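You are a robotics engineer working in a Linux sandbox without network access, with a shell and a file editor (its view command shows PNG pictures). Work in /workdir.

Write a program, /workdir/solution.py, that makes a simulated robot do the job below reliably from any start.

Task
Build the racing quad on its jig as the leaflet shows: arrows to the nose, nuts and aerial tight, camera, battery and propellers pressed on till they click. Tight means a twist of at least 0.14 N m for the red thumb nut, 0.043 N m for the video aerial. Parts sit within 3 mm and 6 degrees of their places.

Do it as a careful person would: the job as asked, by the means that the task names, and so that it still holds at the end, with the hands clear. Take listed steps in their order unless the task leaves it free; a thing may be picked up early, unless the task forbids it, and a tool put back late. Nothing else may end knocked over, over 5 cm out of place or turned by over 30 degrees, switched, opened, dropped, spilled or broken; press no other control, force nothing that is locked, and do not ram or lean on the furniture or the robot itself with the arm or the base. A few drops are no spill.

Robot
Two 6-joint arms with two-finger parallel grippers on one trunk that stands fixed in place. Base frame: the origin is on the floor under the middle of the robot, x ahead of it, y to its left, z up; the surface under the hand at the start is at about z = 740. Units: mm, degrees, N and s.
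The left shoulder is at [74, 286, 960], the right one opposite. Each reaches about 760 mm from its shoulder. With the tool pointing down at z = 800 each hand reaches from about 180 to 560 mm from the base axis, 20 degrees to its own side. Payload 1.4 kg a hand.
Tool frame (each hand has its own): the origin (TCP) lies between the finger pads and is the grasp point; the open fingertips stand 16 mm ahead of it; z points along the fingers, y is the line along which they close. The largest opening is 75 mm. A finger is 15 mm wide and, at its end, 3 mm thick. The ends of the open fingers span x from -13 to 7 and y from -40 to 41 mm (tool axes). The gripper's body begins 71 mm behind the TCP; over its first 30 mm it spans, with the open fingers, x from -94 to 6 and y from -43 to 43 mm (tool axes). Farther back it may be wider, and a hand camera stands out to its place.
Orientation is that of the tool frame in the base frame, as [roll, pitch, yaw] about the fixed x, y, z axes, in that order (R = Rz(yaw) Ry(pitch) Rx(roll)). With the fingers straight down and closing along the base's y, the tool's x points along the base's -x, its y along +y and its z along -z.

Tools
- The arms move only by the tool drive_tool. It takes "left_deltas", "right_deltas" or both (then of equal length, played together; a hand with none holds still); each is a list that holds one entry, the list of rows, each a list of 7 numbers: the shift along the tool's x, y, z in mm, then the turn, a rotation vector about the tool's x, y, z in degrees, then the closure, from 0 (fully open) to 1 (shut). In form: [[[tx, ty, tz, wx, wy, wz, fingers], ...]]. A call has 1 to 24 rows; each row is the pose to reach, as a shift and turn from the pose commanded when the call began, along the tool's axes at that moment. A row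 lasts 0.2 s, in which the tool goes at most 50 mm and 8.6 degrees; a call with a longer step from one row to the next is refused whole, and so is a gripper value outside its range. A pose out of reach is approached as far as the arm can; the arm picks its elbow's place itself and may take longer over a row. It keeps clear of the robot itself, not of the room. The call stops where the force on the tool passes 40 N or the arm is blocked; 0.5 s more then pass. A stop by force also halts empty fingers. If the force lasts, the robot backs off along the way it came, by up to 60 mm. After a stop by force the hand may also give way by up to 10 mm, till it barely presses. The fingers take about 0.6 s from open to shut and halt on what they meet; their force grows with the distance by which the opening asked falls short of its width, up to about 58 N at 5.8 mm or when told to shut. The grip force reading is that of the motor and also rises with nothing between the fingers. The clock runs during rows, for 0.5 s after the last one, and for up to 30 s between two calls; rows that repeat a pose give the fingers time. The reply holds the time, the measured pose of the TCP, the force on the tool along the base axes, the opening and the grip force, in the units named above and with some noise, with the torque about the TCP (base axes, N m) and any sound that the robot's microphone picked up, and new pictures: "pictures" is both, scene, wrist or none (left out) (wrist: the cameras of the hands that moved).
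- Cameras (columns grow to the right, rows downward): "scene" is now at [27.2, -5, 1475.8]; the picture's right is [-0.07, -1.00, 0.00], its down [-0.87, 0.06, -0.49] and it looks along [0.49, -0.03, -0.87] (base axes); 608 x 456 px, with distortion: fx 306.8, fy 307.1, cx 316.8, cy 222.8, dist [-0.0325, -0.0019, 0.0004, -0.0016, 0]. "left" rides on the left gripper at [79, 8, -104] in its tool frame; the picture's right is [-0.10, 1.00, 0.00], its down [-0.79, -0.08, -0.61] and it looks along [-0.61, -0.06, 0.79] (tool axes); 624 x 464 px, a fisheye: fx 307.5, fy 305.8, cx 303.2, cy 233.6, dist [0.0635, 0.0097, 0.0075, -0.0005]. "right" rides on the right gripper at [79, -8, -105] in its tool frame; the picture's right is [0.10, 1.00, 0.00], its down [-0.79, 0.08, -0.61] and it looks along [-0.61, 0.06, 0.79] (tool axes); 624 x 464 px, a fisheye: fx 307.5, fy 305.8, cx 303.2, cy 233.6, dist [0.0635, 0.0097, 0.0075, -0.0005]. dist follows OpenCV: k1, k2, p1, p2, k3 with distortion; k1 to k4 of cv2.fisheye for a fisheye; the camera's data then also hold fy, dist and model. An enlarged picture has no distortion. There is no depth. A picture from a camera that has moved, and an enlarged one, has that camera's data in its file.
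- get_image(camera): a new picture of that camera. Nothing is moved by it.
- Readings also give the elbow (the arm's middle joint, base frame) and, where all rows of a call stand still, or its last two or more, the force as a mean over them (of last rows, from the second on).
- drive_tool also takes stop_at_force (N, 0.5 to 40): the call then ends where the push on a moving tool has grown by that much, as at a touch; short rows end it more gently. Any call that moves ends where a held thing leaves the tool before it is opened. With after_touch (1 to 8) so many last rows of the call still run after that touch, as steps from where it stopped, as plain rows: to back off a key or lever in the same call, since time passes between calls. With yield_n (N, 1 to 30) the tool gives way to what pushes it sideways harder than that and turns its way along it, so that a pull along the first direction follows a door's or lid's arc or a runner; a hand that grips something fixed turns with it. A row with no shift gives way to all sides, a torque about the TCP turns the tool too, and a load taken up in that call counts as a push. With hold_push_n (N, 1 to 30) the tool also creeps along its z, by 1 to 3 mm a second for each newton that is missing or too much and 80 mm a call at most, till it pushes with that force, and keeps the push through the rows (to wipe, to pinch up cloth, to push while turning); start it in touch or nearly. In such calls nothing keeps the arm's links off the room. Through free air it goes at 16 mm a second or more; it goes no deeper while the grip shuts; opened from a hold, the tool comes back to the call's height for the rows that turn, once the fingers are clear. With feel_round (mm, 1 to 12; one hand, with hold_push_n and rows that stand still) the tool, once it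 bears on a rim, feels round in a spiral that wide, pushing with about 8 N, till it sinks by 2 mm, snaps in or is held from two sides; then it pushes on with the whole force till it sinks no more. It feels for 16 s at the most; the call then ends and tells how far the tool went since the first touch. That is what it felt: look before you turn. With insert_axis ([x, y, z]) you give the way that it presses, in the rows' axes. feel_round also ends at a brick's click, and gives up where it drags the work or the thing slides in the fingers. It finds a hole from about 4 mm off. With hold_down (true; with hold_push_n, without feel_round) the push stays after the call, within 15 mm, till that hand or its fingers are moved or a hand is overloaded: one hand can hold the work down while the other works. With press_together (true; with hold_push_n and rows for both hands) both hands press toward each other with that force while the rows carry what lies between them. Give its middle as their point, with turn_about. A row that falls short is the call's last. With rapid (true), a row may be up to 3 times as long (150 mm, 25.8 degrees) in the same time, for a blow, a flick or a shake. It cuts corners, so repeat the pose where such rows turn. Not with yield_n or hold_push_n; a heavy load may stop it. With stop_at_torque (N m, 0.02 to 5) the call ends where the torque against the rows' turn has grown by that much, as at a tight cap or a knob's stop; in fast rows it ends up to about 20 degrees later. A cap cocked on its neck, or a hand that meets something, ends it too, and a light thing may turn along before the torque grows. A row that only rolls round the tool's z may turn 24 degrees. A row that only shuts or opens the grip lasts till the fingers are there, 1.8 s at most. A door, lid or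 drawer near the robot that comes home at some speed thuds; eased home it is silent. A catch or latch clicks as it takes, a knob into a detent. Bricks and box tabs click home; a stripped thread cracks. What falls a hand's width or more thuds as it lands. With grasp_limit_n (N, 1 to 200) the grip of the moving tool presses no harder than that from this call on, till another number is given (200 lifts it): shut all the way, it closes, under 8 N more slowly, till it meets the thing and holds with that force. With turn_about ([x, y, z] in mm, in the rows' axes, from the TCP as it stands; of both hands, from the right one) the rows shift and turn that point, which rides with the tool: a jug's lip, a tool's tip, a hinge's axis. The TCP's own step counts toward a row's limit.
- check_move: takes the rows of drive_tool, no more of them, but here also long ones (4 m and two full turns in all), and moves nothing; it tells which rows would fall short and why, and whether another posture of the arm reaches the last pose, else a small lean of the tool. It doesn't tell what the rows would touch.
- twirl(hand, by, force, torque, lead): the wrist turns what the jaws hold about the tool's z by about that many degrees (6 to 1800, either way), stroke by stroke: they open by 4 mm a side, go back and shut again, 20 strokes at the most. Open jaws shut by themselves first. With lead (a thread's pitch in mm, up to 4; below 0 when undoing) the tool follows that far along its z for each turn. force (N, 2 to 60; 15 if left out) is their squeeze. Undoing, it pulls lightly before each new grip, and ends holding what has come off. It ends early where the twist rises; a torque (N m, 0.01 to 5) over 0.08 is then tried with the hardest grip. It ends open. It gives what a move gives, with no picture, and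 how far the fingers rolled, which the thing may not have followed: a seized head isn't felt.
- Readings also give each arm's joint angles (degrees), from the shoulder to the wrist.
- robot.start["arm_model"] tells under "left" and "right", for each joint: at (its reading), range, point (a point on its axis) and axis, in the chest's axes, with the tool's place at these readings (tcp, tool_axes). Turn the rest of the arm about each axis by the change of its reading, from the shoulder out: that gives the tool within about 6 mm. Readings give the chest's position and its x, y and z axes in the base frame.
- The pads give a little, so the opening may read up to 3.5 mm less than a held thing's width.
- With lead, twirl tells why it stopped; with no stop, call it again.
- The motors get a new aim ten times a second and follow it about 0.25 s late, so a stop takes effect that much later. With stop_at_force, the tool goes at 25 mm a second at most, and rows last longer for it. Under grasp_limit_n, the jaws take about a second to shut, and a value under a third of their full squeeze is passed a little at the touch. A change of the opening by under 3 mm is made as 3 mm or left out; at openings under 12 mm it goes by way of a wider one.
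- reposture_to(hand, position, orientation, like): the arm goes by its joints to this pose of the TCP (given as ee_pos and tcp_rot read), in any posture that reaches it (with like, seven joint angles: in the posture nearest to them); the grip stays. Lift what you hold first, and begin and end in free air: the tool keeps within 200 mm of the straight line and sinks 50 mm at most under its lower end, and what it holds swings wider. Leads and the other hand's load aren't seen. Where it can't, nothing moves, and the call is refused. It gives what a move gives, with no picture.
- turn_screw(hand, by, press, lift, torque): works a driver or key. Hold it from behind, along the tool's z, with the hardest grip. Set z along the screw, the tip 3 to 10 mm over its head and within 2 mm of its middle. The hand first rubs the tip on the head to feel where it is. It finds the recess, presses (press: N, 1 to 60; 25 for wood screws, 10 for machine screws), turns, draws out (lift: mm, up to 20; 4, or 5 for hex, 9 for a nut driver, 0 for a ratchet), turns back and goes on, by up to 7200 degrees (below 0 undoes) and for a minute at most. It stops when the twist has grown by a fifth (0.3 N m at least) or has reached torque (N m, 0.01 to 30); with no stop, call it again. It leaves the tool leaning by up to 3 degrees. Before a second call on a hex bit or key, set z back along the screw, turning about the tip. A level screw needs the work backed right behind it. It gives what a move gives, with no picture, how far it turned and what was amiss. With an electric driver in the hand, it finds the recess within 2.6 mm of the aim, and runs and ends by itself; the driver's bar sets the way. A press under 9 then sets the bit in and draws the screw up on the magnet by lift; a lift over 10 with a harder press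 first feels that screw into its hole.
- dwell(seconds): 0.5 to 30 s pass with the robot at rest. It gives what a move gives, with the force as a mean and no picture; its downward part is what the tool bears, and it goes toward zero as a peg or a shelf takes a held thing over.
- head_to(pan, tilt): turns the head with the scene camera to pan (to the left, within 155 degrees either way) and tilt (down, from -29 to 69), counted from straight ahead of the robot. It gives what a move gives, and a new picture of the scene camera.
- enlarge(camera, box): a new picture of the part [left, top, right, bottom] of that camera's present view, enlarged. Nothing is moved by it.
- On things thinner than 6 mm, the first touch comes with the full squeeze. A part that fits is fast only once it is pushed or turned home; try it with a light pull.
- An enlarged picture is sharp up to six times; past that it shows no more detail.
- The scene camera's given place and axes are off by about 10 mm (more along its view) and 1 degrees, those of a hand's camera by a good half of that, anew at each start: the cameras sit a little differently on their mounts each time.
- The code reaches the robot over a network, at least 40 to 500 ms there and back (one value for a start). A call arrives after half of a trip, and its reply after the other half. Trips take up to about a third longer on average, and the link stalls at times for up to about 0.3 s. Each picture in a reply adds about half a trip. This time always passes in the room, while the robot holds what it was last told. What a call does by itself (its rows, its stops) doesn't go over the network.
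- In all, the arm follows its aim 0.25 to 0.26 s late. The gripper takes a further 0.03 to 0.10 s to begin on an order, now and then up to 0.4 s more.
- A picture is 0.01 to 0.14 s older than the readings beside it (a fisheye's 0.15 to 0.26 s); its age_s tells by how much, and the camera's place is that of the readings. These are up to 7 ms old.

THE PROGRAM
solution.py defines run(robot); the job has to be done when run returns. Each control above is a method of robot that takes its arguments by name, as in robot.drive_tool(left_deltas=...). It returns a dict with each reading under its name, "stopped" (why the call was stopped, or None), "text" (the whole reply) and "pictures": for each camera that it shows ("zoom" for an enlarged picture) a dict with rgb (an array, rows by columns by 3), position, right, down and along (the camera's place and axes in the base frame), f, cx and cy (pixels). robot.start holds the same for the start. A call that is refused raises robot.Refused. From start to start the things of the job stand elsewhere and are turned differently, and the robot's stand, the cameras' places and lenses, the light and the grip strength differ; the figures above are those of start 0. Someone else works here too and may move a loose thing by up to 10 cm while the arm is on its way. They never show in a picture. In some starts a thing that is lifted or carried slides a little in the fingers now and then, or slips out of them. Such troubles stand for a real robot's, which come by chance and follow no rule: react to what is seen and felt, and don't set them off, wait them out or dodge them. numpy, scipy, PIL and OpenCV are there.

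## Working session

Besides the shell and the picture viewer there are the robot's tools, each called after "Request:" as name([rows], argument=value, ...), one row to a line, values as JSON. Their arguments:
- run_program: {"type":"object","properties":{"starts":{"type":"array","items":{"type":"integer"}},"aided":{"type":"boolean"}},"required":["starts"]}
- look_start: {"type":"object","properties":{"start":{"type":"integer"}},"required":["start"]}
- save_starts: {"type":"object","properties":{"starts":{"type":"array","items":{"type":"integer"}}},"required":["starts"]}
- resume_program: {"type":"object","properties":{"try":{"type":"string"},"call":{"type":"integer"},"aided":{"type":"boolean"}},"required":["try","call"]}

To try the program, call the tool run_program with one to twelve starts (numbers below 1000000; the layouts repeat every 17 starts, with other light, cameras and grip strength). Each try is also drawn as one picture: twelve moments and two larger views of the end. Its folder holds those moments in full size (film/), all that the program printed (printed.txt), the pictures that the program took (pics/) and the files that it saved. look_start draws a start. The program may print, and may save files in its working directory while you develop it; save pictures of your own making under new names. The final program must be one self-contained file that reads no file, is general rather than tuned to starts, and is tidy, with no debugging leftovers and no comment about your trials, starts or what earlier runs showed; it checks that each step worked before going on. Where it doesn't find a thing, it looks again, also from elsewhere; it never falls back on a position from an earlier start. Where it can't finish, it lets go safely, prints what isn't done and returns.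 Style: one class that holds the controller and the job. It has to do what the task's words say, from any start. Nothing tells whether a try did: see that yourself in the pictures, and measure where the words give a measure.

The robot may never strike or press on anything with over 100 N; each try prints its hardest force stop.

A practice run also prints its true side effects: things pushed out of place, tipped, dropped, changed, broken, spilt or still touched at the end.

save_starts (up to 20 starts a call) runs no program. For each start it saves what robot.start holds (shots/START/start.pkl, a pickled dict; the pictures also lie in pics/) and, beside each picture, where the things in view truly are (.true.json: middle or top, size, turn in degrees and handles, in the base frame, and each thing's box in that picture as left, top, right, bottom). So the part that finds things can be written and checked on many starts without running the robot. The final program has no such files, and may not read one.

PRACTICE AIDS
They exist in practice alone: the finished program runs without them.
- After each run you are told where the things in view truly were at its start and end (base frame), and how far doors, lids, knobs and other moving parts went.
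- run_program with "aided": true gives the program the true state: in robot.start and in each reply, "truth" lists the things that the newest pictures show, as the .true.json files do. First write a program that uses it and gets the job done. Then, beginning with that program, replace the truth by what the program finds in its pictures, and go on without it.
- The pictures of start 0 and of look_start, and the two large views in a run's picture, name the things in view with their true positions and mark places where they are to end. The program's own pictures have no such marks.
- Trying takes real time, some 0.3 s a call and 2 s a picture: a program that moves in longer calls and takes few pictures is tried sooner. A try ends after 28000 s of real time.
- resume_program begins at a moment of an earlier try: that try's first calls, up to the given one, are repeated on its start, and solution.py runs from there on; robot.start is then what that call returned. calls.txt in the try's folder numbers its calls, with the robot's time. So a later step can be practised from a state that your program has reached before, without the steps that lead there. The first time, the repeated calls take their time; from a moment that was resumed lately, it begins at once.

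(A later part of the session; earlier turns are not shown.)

```bash
cd /workdir; cat src/d_vision.py src/e_arm.py
```

```text
# ---------------------------------------------------------------- fitting models to pictures
# A body is a shape with a pose T, and what is believed of that pose: a mean (prior) and a
# covariance (spread) of the six-number step from it.  A view is a picture whose camera is such a body;
# its riders are bodies that move with the camera.

OPPONENT = np.array([[0.3, 0.3, 0.3], [0.707, -0.707, 0], [0.408, 0.408, -0.816]])


def spread_of(xy, z, tilt, yaw):
    return np.diag(np.square([xy, xy, z, tilt, tilt, yaw]))


def level_spread(T, xy, z, tilt, yaw):
    """A spread along the room's axes, for a pose T in any attitude."""
    axes = np.kron(np.eye(2), T[:3, :3])
    return axes.T @ spread_of(xy, z, tilt, yaw) @ axes


def spread_within(T, sizes):
    """The spread of a pose T that wanders by these sizes along and about the axes it is given in."""
    lever = np.radians(np.cross(np.eye(3), T[:3, 3])).T
    axes = np.kron(np.eye(2), T[:3, :3].T) @ np.block([[np.eye(3), lever], [0 * lever, np.eye(3)]])
    return axes @ np.diag(np.square(sizes)) @ axes.T


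def body(name, form, T, spread=None):
    return Record(name=name, form=form, T=T, prior=T, spread=spread, score=0.0, seen=0, sought=0, loose=False)


def settle(thing, T, spread):
    thing.T, thing.prior, thing.spread = T, T, spread


def tone(rgb):
    """Colours as brightness and two hues, in which a change of light is only an offset."""
    return (np.log(np.asarray(rgb, np.float32) + 10) @ OPPONENT.T).astype(np.float32)


def camera_pose(picture):
    return pose(picture["position"], np.array([picture["right"], picture["down"], picture["along"]]).T)


def make_view(picture, T=None, spread=None):
    rgb = picture["rgb"].astype(np.float32)
    view = body("view", None, camera_pose(picture) if T is None else T, spread)
    view.f, view.centre, view.size = picture["f"], np.array([picture["cx"], picture["cy"]]), np.array(rgb.shape[1::-1])
    view.riders = []
    view.rgb, view.tones = cv2.GaussianBlur(rgb, (0, 0), 0.6), tone(cv2.GaussianBlur(rgb, (0, 0), 1.0))
    return view


def pixels(view, points):
    local = carry(inverse(view.T), points)
    return view.centre + view.f * local[..., :2] / np.maximum(local[..., 2:], 1e-3)


def sight_lines(view, uv):
    xy = (np.asarray(uv, float) - view.centre) / view.f
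    return unit(np.concatenate([xy, np.ones_like(xy[..., :1])], -1)) @ view.T[:3, :3].T


def on_plane(view, uv, z):
    rays = sight_lines(view, uv)
    return view.T[:3, 3] + rays * (z - view.T[2, 3]) / np.minimum(rays[..., 2:], -1e-3)


def in_frame(view, uv, margin=0):
    return ((uv >= margin) & (uv <= view.size - 1 - margin)).all(-1)


def reach_for(view, thing, length):
    """So many mm at the thing, as a reach in pixels."""
    return int(np.clip(length * view.f / norm(thing.T[:3, 3] - view.T[:3, 3]), 5, 40))


def read_pixels(image, uv):
    uv = uv.astype(np.float32)
    grid = uv.reshape(len(uv), -1, 2)
    found = cv2.remap(image, grid, None, cv2.INTER_LINEAR, borderMode=cv2.BORDER_REPLICATE)
    return found.reshape(*uv.shape[:-1], *image.shape[2:])


def trace(scene, eye, rays):
    """What the rays meet among the bodies or on the table: depth, shaded colour and which body."""
    depth = (TABLE_Z - eye[2]) / np.minimum(rays[:, 2], -1e-3)
    colour, owner = np.tile(np.array(TABLE_BLUE, float), (len(rays), 1)), np.full(len(rays), -1)
    for k, thing in enumerate(scene):
        back = inverse(thing.T)
        local_eye, local_rays = carry(back, eye), rays @ back[:3, :3].T
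        offset = thing.form.middle - local_eye
        near = np.nonzero(offset @ offset - (local_rays @ offset) ** 2 < thing.form.radius ** 2)[0]
        if len(near):
            d, c, n = cast(thing.form, local_eye, local_rays[near])
            first = (d < depth[near]) | (np.isfinite(d) & (owner[near] < 0))
            shade = 0.58 + 0.42 * (n[first] @ thing.T[2, :3]).clip(-0.6, 1)
            depth[near[first]], colour[near[first]], owner[near[first]] = d[first], c[first] * shade[:, None], k
    return depth, colour, owner


def visible_edges(view, thing, scene, most=400):
    """Samples of the body's edges that should show in the view, with the tones on their two sides."""
    eye = view.T[:3, 3]
    edge = edge_points(thing.form, carry(inverse(thing.T), eye))
    index = np.nonzero(edge.usable & in_frame(view, pixels(view, carry(thing.T, edge.points)), 4))[0]
    if len(index) > 3 * most:
        index = index[np.linspace(0, len(index) - 1, 3 * most).astype(int)]
    points, across = carry(thing.T, edge.points[index]), edge.across[index] @ thing.T[:3, :3].T
    distance = norm(points - eye)
    gap = np.maximum(1.5 * distance / view.f, 0.35 + 0.45 * edge.bevel[index])
    sides = np.vstack([points - across * gap[:, None], points + across * gap[:, None]])
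    for rider, T in view.riders:
        rider.T = view.T @ T
    scene = [thing] + [other for other in scene + [rider for rider, _ in view.riders] if other is not thing]
    depth, colour, owner = trace(scene, eye, unit(sides - eye))
    depth, tones, owner = depth.reshape(2, -1) - distance, tone(colour).reshape(2, -1, 3), owner.reshape(2, -1)
    slack = 4 * gap + 0.5 + edge.bulge[index] * np.sqrt(gap)
    at_edge = (owner == 0) & (np.abs(depth) < slack)
    keep = np.where(edge.outline[index], at_edge[0] & (depth[1] > -4 * gap - 0.5), at_edge[0] & at_edge[1])
    keep &= norm(tones[1] - tones[0]) > 0.16
    keep = np.nonzero(keep)[0]
    if len(keep) > most:
        keep = keep[np.linspace(0, len(keep) - 1, most).astype(int)]
    index, points = index[keep], points[keep]
    uv = pixels(view, points)
    tangent = unit(pixels(view, points + 0.1 * edge.tangent[index] @ thing.T[:3, :3].T) - uv)
    normal = tangent[:, ::-1] * (1, -1)
    normal *= np.sign(dot(normal, pixels(view, points + 0.1 * across[keep]) - uv))[:, None]
    return Record(view=view, thing=thing, index=index, points=edge.points[index], normal=normal,
                  inner=tones[0, keep], outer=tones[1, keep], outline=edge.outline[index])


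def likeness(seen, expected):
    """From 0 to 1: how well steps of tone across an edge agree with the expected ones; shading may add to these."""
    shading = np.clip(seen[..., :1] - expected[..., :1], -0.35, 0.35)
    expected = expected + shading * np.float32([1, 0, 0])
    square = np.maximum(dot(expected, expected), 0.04)
    share = dot(seen, expected) / square
    miss = np.sqrt(np.maximum(dot(seen, seen) / square - share ** 2, 0))
    return np.clip(np.minimum(1.6 * share, 1) - 0.9 * miss / np.maximum(share, 0.6), 0, 1)


def find_edges(samples, reach):
    """Looks across each sampled edge, up to reach pixels either way, for its place in the picture."""
    view, normal = samples.view, samples.normal
    uv = pixels(view, carry(samples.thing.T, samples.points))
    offsets = np.arange(-reach - 3, reach + 4)
    line = uv[:, None] + offsets[:, None] * normal[:, None]
    beside = 1.2 * normal[:, None, ::-1] * (1, -1)
    tones = read_pixels(view.tones, line)
    rgb = sum(read_pixels(view.rgb, line + k * beside) for k in (-1, 0, 1)) / 3
    match = likeness(tones[:, 4:] - tones[:, :-4], (samples.outer - samples.inner)[:, None])[:, 1:-1]
    slope = norm(rgb[:, 2:] - rgb[:, :-2])[:, 1:-1]
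    before, here, after = slope[:, :-2], slope[:, 1:-1], slope[:, 2:]
    peak = (here >= before) & (here > after)
    merit = match * peak * (0.5 + 0.5 * here / (here.max(1, keepdims=True) + 1e-6))
    best = (merit * (1 - 0.5 * (offsets[3:-3] / (reach + 1)) ** 2)).argmax(1)
    pick = np.arange(len(uv)), best
    fine = 0.5 * (before - after)[pick] / np.minimum((before + after - 2 * here)[pick], -1e-6)
    samples.found = uv + normal * (offsets[3:-3][best] + fine.clip(-0.5, 0.5))[:, None]
    samples.match = match[pick] * peak[pick] * in_frame(view, samples.found, 2)
    samples.weight = samples.match * np.minimum(here[pick] / 20, 1) * np.where(samples.outline, 1, 0.5)


def misses(samples):
    """How far, in pixels, the found edges lie from the model's, and how that changes with the
    steps of the body and of the camera."""
    view, thing, normal = samples.view, samples.thing, samples.normal
    relative = inverse(view.T) @ thing.T
    local = carry(relative, samples.points)
    xy = local[:, :2] / local[:, 2:]
    pull = np.c_[normal, -dot(normal, xy)] * view.f / local[:, 2:]
    pull_body = pull @ relative[:3, :3]
    return (dot(samples.found - view.centre - view.f * xy, normal),
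            np.c_[pull_body, np.radians(np.cross(samples.points, pull_body))],
            -np.c_[pull, np.radians(np.cross(local, pull))])


def fit(views, things, scene, reach=12, most=400):
    """Moves the things and cameras that have a spread till the models lie on the pictures' edges.
    Each gets its remaining covariance as .doubt; each thing is told how many of its edge
    samples were .sought and .seen, and their ratio as .score."""
    free = [b for b in (*views, *things) if b.spread is not None]
    slot = {id(b): np.arange(6 * k, 6 * k + 6) for k, b in enumerate(free)}
    reaches = [r for r in (40, 24, 14, 8) if r < reach] + [5, 3, 3]
    for k, reach in enumerate([int(reach)] + reaches):
        if k in (0, len(reaches) - 2):
            sets = [visible_edges(view, thing, scene, most) for view in views for thing in things]
            sets = [s for s in sets if len(s.points) > 3]
        for samples in sets:
            find_edges(samples, reach)
        for softness in (0.8 * reach, 0.45 * reach, 0.25 * reach):
            H, g = np.zeros((6 * len(free),) * 2), np.zeros(6 * len(free))
            for b in free:
                info = np.linalg.inv(b.spread)
                H[np.ix_(slot[id(b)], slot[id(b)])] = info
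                g[slot[id(b)]] = -info @ step_of(inverse(b.prior) @ b.T)
            for samples in sets:
                miss, by_body, by_camera = misses(samples)
                weight = samples.weight / (1 + (miss / softness) ** 2) ** 2 / (0.5 + softness) ** 2
                movers = [(b, J) for b, J in ((samples.thing, by_body), (samples.view, by_camera)) if id(b) in slot]
                if movers:
                    where, J = np.concatenate([slot[id(b)] for b, _ in movers]), np.hstack([J for _, J in movers])
                    H[np.ix_(where, where)] += J.T @ (J * weight[:, None])
                    g[where] += J.T @ (miss * weight)
            steps = np.linalg.solve(H, g)
            for b in free:
                b.T = b.T @ pose_of(steps[slot[id(b)]])
    doubt = np.linalg.inv(H)
    for b in free:
        b.doubt = doubt[np.ix_(slot[id(b)], slot[id(b)])]
    for thing in things:
        mine = [s for s in sets if s.thing is thing]
        hits = np.concatenate([(s.match > 0.25) & (np.abs(misses(s)[0]) < 1.5) for s in mine] or [[]])
        thing.seen, thing.sought, thing.score = hits.sum(), len(hits), hits.sum() / max(len(hits), 1)
    return sets


def best_shift(sets, reach, stride):
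    """The shift in the picture that lays the sampled edges best on it, and how well they then agree."""
    view = sets[0].view
    uv = np.vstack([pixels(view, carry(s.thing.T, s.points)) for s in sets])
    normal, expected = np.vstack([s.normal for s in sets]), np.vstack([s.outer - s.inner for s in sets])
    keep = np.linspace(0, len(uv) - 1, min(len(uv), 160)).astype(int)
    span = np.arange(-(reach // stride), reach // stride + 1) * stride
    shifts = np.stack(np.meshgrid(span, span), -1).reshape(-1, 2)
    places, gap = uv[keep, None] + shifts, normal[keep, None] * (1.2 + 0.6 * stride)
    steps = read_pixels(view.tones, places + gap) - read_pixels(view.tones, places - gap)
    agreement = likeness(steps, expected[keep, None]).mean(0)
    return shifts[agreement.argmax()], agreement.max()


def swing(view, point, shift):
    """The turn about the camera that moves a point by a shift in the picture."""
    uv = pixels(view, point)
    axis = np.cross(sight_lines(view, uv), sight_lines(view, uv + shift))
    return pose(view.T[:3, 3]) @ pose(rotation=Rotation.from_rotvec(axis).as_matrix()) @ pose(-view.T[:3, 3])


def lock_on(view, things, scene, reach):
    """Turns the camera, by up to reach pixels, to where the things' edges lie best on the picture."""
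    sets = [s for s in (visible_edges(view, thing, scene, 120) for thing in things) if len(s.points) > 3]
    start, tried = view.T, []
    for roll in (0, -2, 2, -4, 4)[:1 + 2 * (reach // 40)] if sets else ():
        view.T = start @ flat(0, 0, 0, roll)
        shift, merit = best_shift(sets, reach, 2 + reach // 40)
        tried.append((merit, inverse(swing(view, view.T[:3, 3] + 200 * sight_lines(view, view.size / 2), shift)) @ view.T))
    view.T = max(tried, key=lambda trial: trial[0], default=(0, start))[1]


def share_found(things):
    return sum(thing.seen for thing in things) / max(1.0, sum(thing.sought for thing in things))


# ---------------------------------------------------------------- an arm's joints and their errors
# A posture is (bearing, shoulder, elbow, wrist, side lean, roll); these functions take stacks of them too.

SIDES = {"left": 1, "right": -1}
UPPER_ARM, FOREARM, FOREARM_KINK = 264.0, np.hypot(245, 60), np.arctan2(60, 245)
WRIST_IN_TOOL = np.array([-44.0, 0, -166.3])
LOWEST = np.array([-120, -40, 31, -84, -75, -114.0])
HIGHEST = np.array([120, 100, 155, 84, 75, 114.0])
DOWN = np.diag([-1.0, 1, -1])


def shoulder_of(side):
    return np.array([60.0, 300.0 * SIDES[side], 960.0])


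def level_axes(bearing):
    """The level directions away from the shoulder and across that."""
    out = np.stack([np.cos(bearing), np.sin(bearing), 0 * bearing], -1)
    return out, np.cross(UP, out)


def links_of(side, posture):
    """The tool's pose and the places of the elbow and the wrist."""
    bearing, shoulder, elbow, wrist, lean, roll = np.radians(np.moveaxis(posture, -1, 0))[..., None]
    out, across = level_axes(bearing[..., 0])
    elbow_at = shoulder_of(side) + 20 * out + UPPER_ARM * (np.sin(shoulder) * out + np.cos(shoulder) * UP)
    slope = shoulder + elbow - FOREARM_KINK
    wrist_at = elbow_at + FOREARM * (np.sin(slope) * out + np.cos(slope) * UP)
    pitch = np.pi - shoulder - elbow - wrist
    down, ahead = np.sin(pitch) * out - np.cos(pitch) * UP, np.cos(pitch) * out + np.sin(pitch) * UP
    beside = np.cos(lean) * across - np.sin(lean) * down
    T = np.zeros((*bearing.shape[:-1], 4, 4))
    T[..., :3, :3] = np.stack([-np.cos(roll) * ahead - np.sin(roll) * beside, np.cos(roll) * beside - np.sin(roll) * ahead,
                               np.cos(lean) * down + np.sin(lean) * across], -1)
    T[..., :3, 3], T[..., 3, 3] = wrist_at + 74 * down - T[..., :3, :3] @ WRIST_IN_TOOL, 1
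    return T, elbow_at, wrist_at


def posture_of(side, T):
    """The posture with the tool at T; out of reach, the elbow comes out straight."""
    R = T[..., :3, :3]
    point = T[..., :3, 3] + R @ WRIST_IN_TOOL - shoulder_of(side)
    bearing = np.arctan2(point[..., 1], point[..., 0])
    out, across = level_axes(bearing)
    pitch = np.arctan2(dot(R[..., 2], out), -R[..., 2, 2])
    ahead = out * np.cos(pitch)[..., None] + UP * np.sin(pitch)[..., None]
    far, high = norm(point[..., :2]) - 20 - 74 * np.sin(pitch), point[..., 2] + 74 * np.cos(pitch)
    bend = np.arccos(np.clip((far ** 2 + high ** 2 - UPPER_ARM ** 2 - FOREARM ** 2) / (2 * UPPER_ARM * FOREARM), -1, 1))
    shoulder = np.arctan2(far, high) - np.arctan2(FOREARM * np.sin(bend), UPPER_ARM + FOREARM * np.cos(bend))
    elbow = bend + FOREARM_KINK
    return np.degrees(np.stack([bearing, shoulder, elbow, np.pi - pitch - shoulder - elbow,
                                np.arcsin(np.clip(dot(R[..., 2], across), -1, 1)),
                                np.arctan2(-dot(R[..., 1], ahead), -dot(R[..., 0], ahead))], -1))


# The errors of an arm's readings, with their likely sizes: where the arm stands, the joints' zeros,
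# their sag under the arm's weight, their play near the last look, and the hand's seat on the wrist.
STAND, ZEROS, SAG, PLAY, SEAT = (slice(6 * k, 6 * k + 6) for k in range(5))
ERROR_SIZES = np.array([8, 8, 4, 0.3, 0.3, 1, 1.5, 1.5, 1.5, 1.5, 1.5, 1.5, 0.2, 1, 1, 1, 1, 0.3,
                        0.2, 0.15, 0.15, 0.2, 0.25, 0.3, 0.5, 0.5, 0.5, 0.4, 0.4, 0.3])


def likeness_of_postures(a, b):
    return 0.85 * np.exp(-norm(a - b) / 40)


def joint_errors(arm, errors, posture):
    bearing, shoulder, elbow, wrist, lean, roll = np.radians(np.moveaxis(posture, -1, 0))
    forearm = np.sin(shoulder + elbow - FOREARM_KINK)
    loads = np.stack([bearing, np.sin(shoulder) + 0.6 * forearm - 1, forearm - 1, np.sin(shoulder + elbow + wrist),
                      np.sin(lean), np.sin(roll)], -1)
    near = np.minimum(likeness_of_postures(posture, arm.last_look) / 0.85, 1)[..., None]
    return errors[ZEROS] + errors[SAG] * loads + errors[PLAY] * near


def stand_error(arm, errors):
    return pose(shoulder_of(arm.side)) @ pose_of(errors[STAND]) @ pose(-shoulder_of(arm.side))


def true_tool(arm, read, errors):
    posture = posture_of(arm.side, read)
    return stand_error(arm, errors) @ links_of(arm.side, posture + joint_errors(arm, errors, posture))[0] @ pose_of(errors[SEAT])


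def true_camera(arm, read, errors):
    return true_tool(arm, read, errors) @ arm.mount


def posture_for(arm, T):
    """The posture to command so that the tool truly gets to T."""
    posture = posture_of(arm.side, inverse(stand_error(arm, arm.errors)) @ T @ inverse(pose_of(arm.errors[SEAT])))
    return posture - joint_errors(arm, arm.errors, posture - joint_errors(arm, arm.errors, posture))


def command_for(arm, T):
    return links_of(arm.side, posture_for(arm, T))[0]


def expect_camera(arm, read):
    """Carries what is known of the errors over to a new look; gives the camera's likely pose and spread."""
    posture = posture_of(arm.side, read)
    kept = np.ones(len(ERROR_SIZES))
    kept[PLAY] = likeness_of_postures(posture, arm.last_look)
    arm.errors, arm.last_look = arm.errors * kept, posture
    arm.doubt = arm.doubt * np.outer(kept, kept) + np.diag((1 - kept ** 2) * ERROR_SIZES ** 2)
    T = true_camera(arm, read, arm.errors)
    nudged = arm.errors + 0.01 * np.eye(len(ERROR_SIZES))
    arm.effects = np.array([step_of(inverse(T) @ true_camera(arm, read, e)) for e in nudged]).T / 0.01
    return T, arm.effects @ arm.doubt @ arm.effects.T + spread_of(0.05, 0.05, 0.02, 0.02)


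def learn_errors(arm, view):
    """Takes the fitted pose of the camera into the arm's errors."""
    gain = arm.doubt @ arm.effects.T @ np.linalg.inv(view.spread)
    arm.errors = arm.errors + gain @ step_of(inverse(view.prior) @ view.T)
    arm.doubt = arm.doubt - gain @ (view.spread - view.doubt) @ gain.T
```

```bash
cd /workdir; cat src/f_finding.py src/g_planning.py src/g_steps.py
```

```text
# ---------------------------------------------------------------- finding things by their colours

PALETTE = np.array([TABLE_BLUE, WOOD, GREY, BLACK, ORANGE, RED, BLUE, YELLOW, GREEN, PURPLE, TEAL, WHITE, SLATE], float)
SHADES = tone([PALETTE, np.vstack([0.9 * PALETTE[0], 0.6 * PALETTE[1:]])]).reshape(-1, 3) * (0.55, 1, 1)
TABLE, TAKEN, PALE = 0, len(PALETTE), [2, 11, 12]

# What it counts to see one label (column) where another (row) is expected.
CREDIT = np.eye(TAKEN, TAKEN + 1)
CREDIT[:, TABLE], CREDIT[:, TAKEN] = -1, 0.1
CREDIT[np.ix_(PALE, PALE)] = 0.4 + 0.6 * np.eye(3)
CREDIT[PALE, TABLE] = -0.5

# Each kind's number, its chief colour, the turn after which it looks the same, the heights it may
# stand on, and the attitudes (roll, pitch) in which it may rest besides upright.
ON_ITS_SIDES, UPSIDE_DOWN = [(90, 0), (-90, 0)], [(180, 0)]
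KINDS = {name: Record(count=count, colour=colour, period=period, heights=heights, attitudes=attitudes)
         for name, count, colour, period, heights, attitudes in [
    ("jig", 1, WOOD, 360, [0], []), ("tray", 1, WOOD, 180, [0], []), ("rack", 1, WOOD, 180, [0], []),
    ("top plate", 1, BLACK, 180, [0, 14], []), ("bottom plate", 1, BLACK, 360, [0, 14], []),
    ("green arm", 2, GREEN, 360, [0], []), ("purple arm", 2, PURPLE, 360, [0], []),
    ("red board", 1, RED, 360, [0], []), ("blue board", 1, BLUE, 360, [0], []), ("yellow board", 1, YELLOW, 360, [0], []),
    ("green propeller", 2, GREEN, 180, [0], []), ("purple propeller", 2, PURPLE, 180, [0], []),
    ("battery", 1, WHITE, 360, [0], []), ("aerial", 1, TEAL, 0, [0, 6], []), ("nut", 2, RED, 0, [0], []),
    ("camera", 1, WHITE, 360, [0], ON_ITS_SIDES + UPSIDE_DOWN + [(0, -90)]), ("sleeve", 2, WHITE, 0, [0, 6], [])]}
WOODEN = ("jig", "tray", "rack")


def nearest_colour(tones):
    nearness = (tones * (0.55, 1, 1)).astype(np.float32) @ SHADES.T.astype(np.float32) - dot(SHADES, SHADES).astype(np.float32) / 2
    return (nearness.argmax(-1) % len(PALETTE)).astype(np.uint8)


def table_tone(view):
    """The table's tone, taken from the bluest of the brighter pixels."""
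    tones = view.tones[::4, ::4].reshape(-1, 3)
    tones = tones[tones[:, 0] > np.percentile(tones[:, 0], 60)]
    blueness = -tones[:, 1] - tones[:, 2]
    return np.median(tones[blueness > np.percentile(blueness, 90)], 0)


def label_colours(view, table):
    tones = view.tones - table + tone(TABLE_BLUE)
    view.labels = np.vstack([nearest_colour(rows) for rows in np.array_split(tones, 16)])


def trimmed(mask, width):
    return cv2.morphologyEx(mask.astype(np.uint8), cv2.MORPH_OPEN, np.ones((width, width)))


def table_patch(view, table):
    """A mask of the table's bare top."""
    difference = view.tones - table
    mask = trimmed((norm(difference[..., 1:]) < 0.13) & (difference[..., 0] > -0.65), 3)
    _, patches, stats, _ = cv2.connectedComponentsWithStats(mask)
    return patches == 1 + stats[1:, cv2.CC_STAT_AREA].argmax()


def outline_of(mask):
    hull = cv2.convexHull(cv2.findNonZero(mask.astype(np.uint8)))
    return cv2.approxPolyDP(hull, 2.0, True)[:, 0].astype(float)


def find_leaflet(view, patch, form):
    """The leaflet stands where the table's far rim runs straight across."""
    columns = np.nonzero(patch.any(0))[0][::4]
    rim = on_plane(view, np.c_[columns, patch.argmax(0)[columns]], TABLE_Z)
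    level_with = np.abs(rim[:, :1] - rim[:, 0]) < 6
    T = pose(np.median(rim[level_with[level_with.sum(1).argmax()]], 0))
    leaflet = body("leaflet", form, T, lying(T))
    fit([view], [leaflet], [], 30)
    return leaflet


def long_edges(outline):
    """The long edges of an outline on the table, each as its middle and its outward normal."""
    for a, b in zip(outline, np.roll(outline, -1, 0)):
        normal = unit(np.cross(b - a, UP))
        if norm(b - a) > 300:
            yield (a + b) / 2, normal * np.sign(normal @ (a - outline.mean(0)))


def inside(view, points):
    """A mask of the hull of some points in the picture."""
    return cv2.fillConvexPoly(np.zeros_like(view.labels), cv2.convexHull(pixels(view, points).round().astype(np.int32)), 1)


def stitch(pictures):
    """One picture from enlargements of the same view."""
    f = max(p["f"] for p in pictures)
    starts = np.array([-np.array([p["cx"], p["cy"]]) / p["f"] for p in pictures])
    ends = starts + [(np.array(p["rgb"].shape[1::-1]) - 1) / p["f"] for p in pictures]
    width, height = ((ends.max(0) - starts.min(0)) * f).astype(int)
    rgb = np.zeros((height, width, 3), np.uint8)
    for p, start in zip(pictures, starts):
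        warp = np.c_[np.eye(2) * f / p["f"], (start - starts.min(0)) * f]
        cv2.warpAffine(p["rgb"], warp, (width, height), rgb, cv2.INTER_LINEAR, cv2.BORDER_TRANSPARENT)
    return dict(pictures[0], rgb=rgb, f=f, cx=-starts[:, 0].min() * f, cy=-starts[:, 1].min() * f)


def silhouette(view, form, T, count):
    """Some pixels that the shape would cover, and their colour labels."""
    corners = pixels(view, carry(T, form.corners))
    low, high = corners.min(0), corners.max(0)
    stride = max(1.0, np.sqrt(cv2.contourArea(cv2.convexHull(corners.astype(np.float32))) / count))
    uv = np.stack(np.meshgrid(*[np.arange(a + stride / 2, b, stride) for a, b in zip(low, high)]), -1).reshape(-1, 2)
    depth, colour, _ = cast(form, carry(inverse(T), view.T[:3, 3]), sight_lines(view, uv) @ T[:3, :3])
    return uv[np.isfinite(depth)], nearest_colour(tone(colour[np.isfinite(depth)]))


def agreement(view, uv, expected):
    """From -1 to 1: how well the picture shows the expected labels at these pixels."""
    column, row = np.moveaxis(np.clip(uv + 0.5, 0, view.size - 1).astype(int), -1, 0)
    return CREDIT[expected, view.labels[row, column]].mean(-1)


def take_pixels(view, thing):
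    """Marks the pixels that a found thing explains."""
    for piece in thing.form.solids:
        own = view.labels == nearest_colour(tone(piece.colour)) if thing.name in WOODEN else True
        view.labels[(cv2.dilate(inside(view, carry(thing.T, piece.corners)), np.ones((3, 3))) > 0) & own] = TAKEN


def blobs(view, colour, form):
    """The boxes of the patches of a colour that are large enough to be a piece of the shape."""
    _, _, stats, centres = cv2.connectedComponentsWithStats(trimmed(view.on_table & (view.labels == nearest_colour(tone(colour))), 3))
    scales = view.f / norm(on_plane(view, centres, TABLE_Z) - view.T[:3, 3])
    large = [k for k in 1 + np.argsort(-stats[1:, 4]) if stats[k, 4] > 0.05 * (form.radius * scales[k]) ** 2]
    return [(stats[k, :2], stats[k, :2] + stats[k, 2:4], scales[k]) for k in large[:8]]


def resting(form, attitude):
    """The shape's pose when it rests in an attitude at height 0, with its middle over the origin."""
    R = turn("xy", attitude)
    return pose((*-(R @ form.middle)[:2], -(form.corners @ R[2]).min()), R)


def guesses(view, form, kind, attitude):
    """Rough poses at which the shape's colours agree with the picture's, each with the height it stands on."""
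    rest, found = resting(form, attitude), []
    level = carry(rest, form.middle)[2]
    for low, high, scale in blobs(view, kind.colour, form):
        margin = 0.3 * form.radius * scale
        stride = max(1.5 * scale, np.sqrt(np.prod(high - low + 2 * margin) / 900))
        spots = np.stack(np.meshgrid(*[np.arange(a - margin, b + margin, stride) for a, b in zip(low, high)]), -1).reshape(-1, 2)
        middle = on_plane(view, (low + high) / 2, TABLE_Z + level) - level * UP
        for yaw in np.arange(0, 360 if attitude[0] % 180 else kind.period or 1, 10 if form.radius > 40 else 15):
            uv, expected = silhouette(view, form, flat(*middle, yaw) @ rest, 120)
            merit = agreement(view, uv + (spots - (low + high) / 2)[:, None], expected)
            found.append((merit.max(), spots[merit.argmax()], yaw))
    distinct = []
    for merit, spot, yaw in sorted(found, key=lambda guess: -guess[0]):
        alike = [abs(wrap(yaw - turned)) for other, turned in distinct if norm(spot - other) < form.radius * scale]
        if merit > 0.1 and len(alike) < 3 and min(alike, default=180) > 25:
            distinct.append((spot, yaw))
    return [(flat(*on_plane(view, spot, TABLE_Z + level + height) - level * UP, yaw) @ rest, height)
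            for spot, yaw in distinct[:6] for height in kind.heights]


def heights_under(thing, scene):
    """How high above the table the other things are, under the points of a thing's foot."""
    foot = carry(thing.T, thing.form.edges[:, :3])
    foot = foot[foot[:, 2] < foot[:, 2].min() + 1.2]
    eye = foot.mean(0) + 20000 * UP
    rays = unit(foot - eye)
    return eye[2] + rays[:, 2] * trace([other for other in scene if other is not thing], eye, rays)[0] - TABLE_Z


def rate(view, thing):
    return thing.score + agreement(view, *silhouette(view, thing.form, thing.T, 600))


def lying(T):
    """The spread of a pose that is free to slide and turn on a level surface."""
    return level_spread(T, 20, 0.2, 0.2, 20)


def leaning_poses(view, thing):
    """Poses that look much like the thing's, but with one side raised."""
    middle = carry(thing.prior, thing.form.middle)
    for lean in (0, 0), (10, 0), (-10, 0), (0, 7), (0, -7):
        raised_middle = on_plane(view, pixels(view, middle), middle[2] + thing.form.radius / 12)
        yield pose(raised_middle, thing.prior[:3, :3] @ turn("xy", lean)) @ pose(-thing.form.middle)


def find(view, name, form, scene):
    """The likeliest thing of this kind in the picture, or None."""
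    def rated(T, spread, handicap):
        thing = body(name, form, T, spread)
        fit([view], [thing], scene, reach_for(view, thing, 3 + form.radius / 10), 200)
        thing.merit = thing.score + agreement(view, *silhouette(view, form, thing.T, 600)) - handicap
        return thing

    holes = [rack.T @ pose((x, 0, 6)) for rack in scene if rack.name == "rack" and name == "sleeve" for x in (-55, 0, 55)]
    found = [rated(T, lying(T), 0) for T in holes if all(norm(T[:3, 3] - other.T[:3, 3]) > 5 for other in scene)]
    for attitude in [(0, 0)] + KINDS[name].attitudes:
        for T, height in guesses(view, form, KINDS[name], attitude):
            under = heights_under(body(name, form, T), [b for b in scene if b.name in WOODEN])
            if abs(under.max() - height) < 3 or (height == 0 and np.median(under) < 1):
                found.append(rated(T, lying(T), 0.02 * any(attitude)))
    best = max(found, key=lambda thing: thing.merit, default=None)
    if best and best.score < 0.7 and name not in WOODEN:
        leaning = [rated(T, level_spread(T, 20, 4, 6, 20), 8 / form.radius) for T in leaning_poses(view, best)]
        best = max([best] + leaning, key=lambda thing: thing.merit)
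    return best if best and best.merit > 0.75 and best.score > 0.3 else None


def take_stock(view, forms, scene, kinds):
    """Adds to the scene what the picture shows of these kinds and the scene lacks."""
    for name in kinds:
        while sum(thing.name == name for thing in scene) < KINDS[name].count:
            thing = find(view, name, forms[name], scene)
            if thing is None:
                break
            scene.append(thing)
            take_pixels(view, thing)


# ---------------------------------------------------------------- room for the hand

CELL, FAR = 1.25, 75.0
PEDESTAL_X, PEDESTAL_Z = 170.0, 895.0


def map_space(scene, walls):
    """For each millimetre of height, a map of how far it is to the nearest thing that stands so high."""
    things = [thing for thing in scene if thing.name != "leaflet"]
    corners = [carry(thing.T, thing.form.corners)[:, :2] for thing in things]
    origin = np.vstack(corners).min(0) - FAR
    tops = np.zeros(((np.vstack(corners).max(0) + FAR - origin) / CELL).astype(int), np.float32)
    for thing, outline in zip(things, corners):
        low, high = ((np.array([outline.min(0), outline.max(0)]) - origin) / CELL).astype(int)
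        cells = np.mgrid[low[0]:high[0] + 2, low[1]:high[1] + 2].reshape(2, -1)
        eye = thing.T[:3, 3] + 20000 * UP
        rays = unit(np.c_[origin + CELL * cells.T, np.full(cells.shape[1], TABLE_Z)] - eye)
        depth = cast(thing.form, carry(inverse(thing.T), eye), rays @ thing.T[:3, :3])[0]
        tops[tuple(cells)] = np.maximum(tops[tuple(cells)], eye[2] + rays[:, 2] * depth - TABLE_Z)
    gaps = np.empty((int(tops.max()) + 2, *tops.shape), np.uint8)
    for level, layer in enumerate(gaps):
        layer[:] = np.minimum(cv2.distanceTransform((tops <= level).view(np.uint8), cv2.DIST_L2, 3), FAR / CELL) * CELL * 3
    return Record(origin=origin, gaps=gaps, walls=walls)


def room(space, points, radii):
    """The least level gap between a set of balls and the things, the walls and the robot's pedestal."""
    level = np.floor(points[..., 2] - radii - TABLE_Z - 0.2).astype(int)
    cells = np.clip((points[..., :2] - space.origin) / CELL + 0.5, 0, np.array(space.gaps.shape[1:]) - 1).astype(int)
    gap = np.where(level < 0, 0, space.gaps[level.clip(0, len(space.gaps) - 1), cells[..., 0], cells[..., 1]] / 3 - CELL / 2)
    for middle, normal in space.walls:
        gap = np.minimum(gap, (middle - points) @ normal - 3)
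    gap = np.minimum(gap, np.maximum(points[..., 0] - PEDESTAL_X, points[..., 2] - PEDESTAL_Z))
    return (gap - radii).min(-1)


def hand_balls():
    """The hand as balls (x, y, z, radius, share of the opening that is added to y)."""
    balls = []
    for z in (*np.arange(16, -10, -2.5), *np.arange(-12, -57, -5.5)):
        _, back, inner, thickness, _ = [np.interp(-z, -FINGER[:, 0], column) for column in FINGER.T]
        radius = max(0.0, -9 - z) * 0.09
        for x in np.linspace(back - 1, 7, int((8 - back) / (2.5 + radius)) + 1):
            balls += [(x, y * side, z, radius, side / 2) for y in (inner + radius, thickness) for side in (1, -1)]
    balls += [(x, y, z, 8, 0) for x in np.linspace(-91, 3, 10) for y in np.linspace(-40, 40, 9) for z in (-72,)]
    balls += [(x, y, -98, 8, 0) for x in (-91, -44, 3) for y in (-40, 0, 40)]
    balls += [(-44, 0, -115, 38, 0), (-44, 0, -160, 46, 0), (10, 0, -130, 22, 0), (48, 0, -122, 22, 0), (84, 0, -110, 32, 0)]
    return np.array(balls).T


HAND_BALLS = hand_balls()


def hand_room(space, tools, openings):
    """The room around the hand at each of these poses."""
    x, y, z, radii, share = HAND_BALLS
    y = y + share * np.reshape(openings, (-1, 1))
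    local = np.stack(np.broadcast_arrays(x, y, z), -1)
    return room(space, local @ tools[:, :3, :3].transpose(0, 2, 1) + tools[:, None, :3, 3], radii)


def arm_room(space, side, postures):
    _, elbows, wrists = links_of(side, postures)
    return room(space, np.stack([elbows, (elbows + wrists) / 2, wrists], -2), np.array([55, 50, 48]))


def joint_room(postures):
    return np.minimum(postures - LOWEST, HIGHEST - postures).min(-1)


# ---------------------------------------------------------------- grasps

PAD = np.array([(x, 0, z) for z in np.arange(16, -1, -0.5) for x in np.arange(6, -6.3 - 0.83 * (16 - z), -0.5)])
PITCHES, STEEP = (0, 12, -12, 22, -22, 32, -32, 40), (-36, -42, -48, 42, 48, 54)
ANY_WAY = range(0, 180, 15)


def grasps_at(point, yaws, width, floor, handicap=0.0, pitches=PITCHES):
    """Grasps whose pads meet at a point of the part, with the fingertips at the height floor.
    At yaw 0 they close along the part's y."""
    grasps = []
    for pitch in pitches:
        R = DOWN @ turn("y", -pitch)
        pad = PAD @ R.T
        lift = floor - pad[:, 2].min()
        middle = pad[np.abs(pad[:, 2] + lift - point[2]) < 0.6, 0].mean()
        grasps += [Record(T=flat(*point[:2], 0, yaw + half) @ pose((-middle, 0, lift), R), width=width,
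                          cost=handicap + (pitch / 22) ** 2 + (pitch < 0) * 0.3) for yaw in yaws for half in (0, 180)]
    return grasps


def make_grasps():
    plate = grasps_at((0, 0, 29), (45, 135), 46.1, 21)
    for i in (-1, 1):
        plate += grasps_at((STACK * i, 0, 29), [0], 33.5, 21, 1) + grasps_at((0, STACK * i, 29), [90], 33.5, 21, 1)
    arm = grasps_at((MOTOR, 0, 14), ANY_WAY, 25, 9, 6)
    for x, handicap in (14, 1.5), (26, 0.3), (38, 0), (52, 0.7):
        arm += grasps_at((x, 0, 3.8), [0], 14, 1.3, handicap)
    board = grasps_at((0, 0, 7), (45, 135), 50.2, 2.5) + grasps_at((0, 0, 3.6), (0, 90), 36.4, 1.5, 4)
    propeller = grasps_at((0, 0, 6), (0,), 14, 2) + grasps_at((0, 0, 6), (-15, 15), 14, 2, 1) + grasps_at((0, 0, 6), (-28, 28), 14, 2, 3)
    return {"bottom plate": plate, "green arm": arm, "purple arm": arm,
            "red board": board, "blue board": board, "yellow board": board,
            "sleeve": grasps_at((0, 0, 34), [0], 12, 26),
            "camera": grasps_at((0, 0, 20.5), [0], 19.2, 15.5) + grasps_at((4.3, 0, 18.5), [90], 27.8, 15, 2, STEEP),
            "top plate": grasps_at((0, 0, 5.5), [0], 38, 1),
            "nut": grasps_at((0, 0, 9), [0], 19.4, 4),
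            "aerial": grasps_at((0, 0, 59), [0], 17.8, 52),
            "green propeller": propeller, "purple propeller": propeller,
            "battery": grasps_at((0, 0, 18), [0], 31, 11.5) + grasps_at((0, 0, 18), [90], 59.8, 11.5, 1)}


def alike_poses(name, T):
    """The poses in which a part is the same as in T."""
    return [T @ flat(0, 0, 0, yaw) for yaw in range(0, 360, KINDS[name].period or 15)]


def rate_grasps(space, arm, tools, widths):
    """The cost of having the hand at each pose, and how wide it had best open there."""
    costs, openings = np.full(len(tools), np.inf), widths + 0.0
    postures = posture_for(arm, np.array([tools, raised(tools, 55)]))
    spare = joint_room(postures).min(0)
    able = np.nonzero((spare > 3) & (arm_room(space, arm.side, postures).min(0) > 0) & (tools[:, 2, 2] < -0.5))[0]
    able = able[hand_room(space, tools[able], widths[able] + 3) > 0]
    if len(able):
        tried = np.minimum(widths[able] + np.array([[16], [12], [9], [6.5]]), 75)
        gaps = np.array([hand_room(space, tools[able], opening) for opening in tried])
        openings[able] = tried[gaps.argmax(0), np.arange(len(able))]
        gap = gaps.max(0)
        costs[able] = np.where(gap > 0.9, 0.8 * np.maximum(5 - gap, 0) ** 2 + np.maximum(14 - spare[able], 0) ** 2 / 30, np.inf)
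    return costs, openings


def rate_site(space, arm, grasps, poses):
    """Each grasp at its best among the alike poses of a part: costs, the poses chosen and the openings."""
    tools = np.array([[T @ grasp.T for grasp in grasps] for T in poses]).reshape(-1, 4, 4)
    widths = np.tile([grasp.width for grasp in grasps], len(poses))
    costs, openings = [a.reshape(len(poses), -1) for a in rate_grasps(space, arm, tools, widths)]
    best = costs.argmin(0), np.arange(len(grasps))
    return Record(costs=costs[best], poses=np.array(poses)[best[0]], openings=openings[best])


def best_move(arms, grasps, starts, goals):
    """The cheapest move of a part between two sites, which are rated for each arm."""
    costs = np.array([a.costs + b.costs for a, b in zip(starts, goals)]) + [grasp.cost for grasp in grasps]
    k, g = np.unravel_index(costs.argmin(), costs.shape)
    return Record(cost=costs[k, g], arm=arms[k], grasp=grasps[g], start=starts[k].poses[g], goal=goals[k].poses[g],
                  opening=starts[k].openings[g], release=goals[k].openings[g])


# ---------------------------------------------------------------- ways through the air

def park_posture(side):
    return np.array([10 * SIDES[side], -20, 90, 75, 0, 0.0])


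def line(a, b, stride):
    """Poses from a to b, b included, no farther apart than stride mm or a fifth as many degrees."""
    change = step_of(inverse(a) @ b)
    count = int(max(norm(change[:3]), 5.5 * norm(change[3:])) / stride) + 1
    return [a @ pose_of(change * (k + 1) / count) for k in range(count)]


def way_between(space, arm, start, goal, opening, load):
    """Postures that lead from one pose of the hand to another, as low as is safe, or None.
    The load is given as points in the tool frame."""
    def least_room(postures):
        tools = true_tool(arm, links_of(arm.side, postures)[0], arm.errors)
        gaps = [hand_room(space, tools, opening), arm_room(space, arm.side, postures) + 4, 2 * joint_room(postures)]
        if len(load):
            gaps.append(room(space, load @ tools[:, :3, :3].transpose(0, 2, 1) + tools[:, None, :3, 3], 8) + 8)
        return np.min(gaps, 0)

    low = min(start[2, 3], goal[2, 3])
    for height, pull in sorted(((h, p) for h in range(0, 200, 15) for p in (0, 0.1, 0.2, 0.35, 0.6)), key=lambda c: c[0] + 200 * c[1]):
        ends = [raised(T, max(0, low + height - T[2, 3])) for T in (start, goal)]
        a, b = posture_for(arm, np.array(ends))
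        share = np.linspace(0, 1, 2 + int(np.abs(b - a).max() / 2))[:, None]
        middle = a + (b - a) * share
        middle[:, 1:4] += (park_posture(arm.side) - middle)[:, 1:4] * pull * np.sin(np.pi * share) ** 0.7
        gaps = least_room(middle)
        from_ends = len(share) * np.minimum(share, 1 - share)[:, 0]
        if gaps.min() > 0 and (gaps >= np.minimum(min(gaps[0], gaps[-1]) - 2 + from_ends, 9)).all():
            return np.vstack([posture_for(arm, np.array(line(start, ends[0], 20))), middle,
                              posture_for(arm, np.array(line(ends[1], goal, 20)))])
    return None


# ---------------------------------------------------------------- the leaflet's steps
# A step names a part, its seat on the jig (the bottom plate's) or on the bottom plate, how far above
# the seat the part meets its guides, and how it is made fast.

def step(name, x, y, z, yaw, guide_top, fastening=None):
    return Record(name=name, seat=flat(x, y, z, yaw), entry=guide_top - z, fastening=fastening, part=None)


def make_steps():
    corners = [(i, j, "green" if i == j else "purple", np.degrees(np.arctan2(j, i))) for i, j in CORNERS]
    hub = STACK + MOTOR / np.sqrt(2)
    return [step("bottom plate", 0, 0, 22, 0, 30.4),
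            *[step(f"{colour} arm", STACK * i, STACK * j, 2.5, yaw, 43.1) for i, j, colour, yaw in corners],
            *[step(f"{colour} board", 0, 0, 7.5 + 12 * k, 0, 43.1) for k, colour in enumerate(("red", "blue", "yellow"))],
            step("camera", 77.1, 0, 2.5, 0, 16.2, "click"),
            *[step("sleeve", STUD * i, 0, 2.5, 0, 56.8) for i in (-1, 1)],
            step("top plate", 0, 0, 44.5, 0, 56.8),
            *[step("nut", STUD * i, 0, 46.5, 0, 56.8, "thread") for i in (-1, 1)],
            step("aerial", SOCKET, 0, 14.5, 0, 23.6, "thread"),
            *[step(f"{colour} propeller", hub * i, hub * j, 22.5, yaw, 32.5, "click") for i, j, colour, yaw in corners],
            step("battery", 0, 0, 46.5, 0, 55.5, "click")]
```

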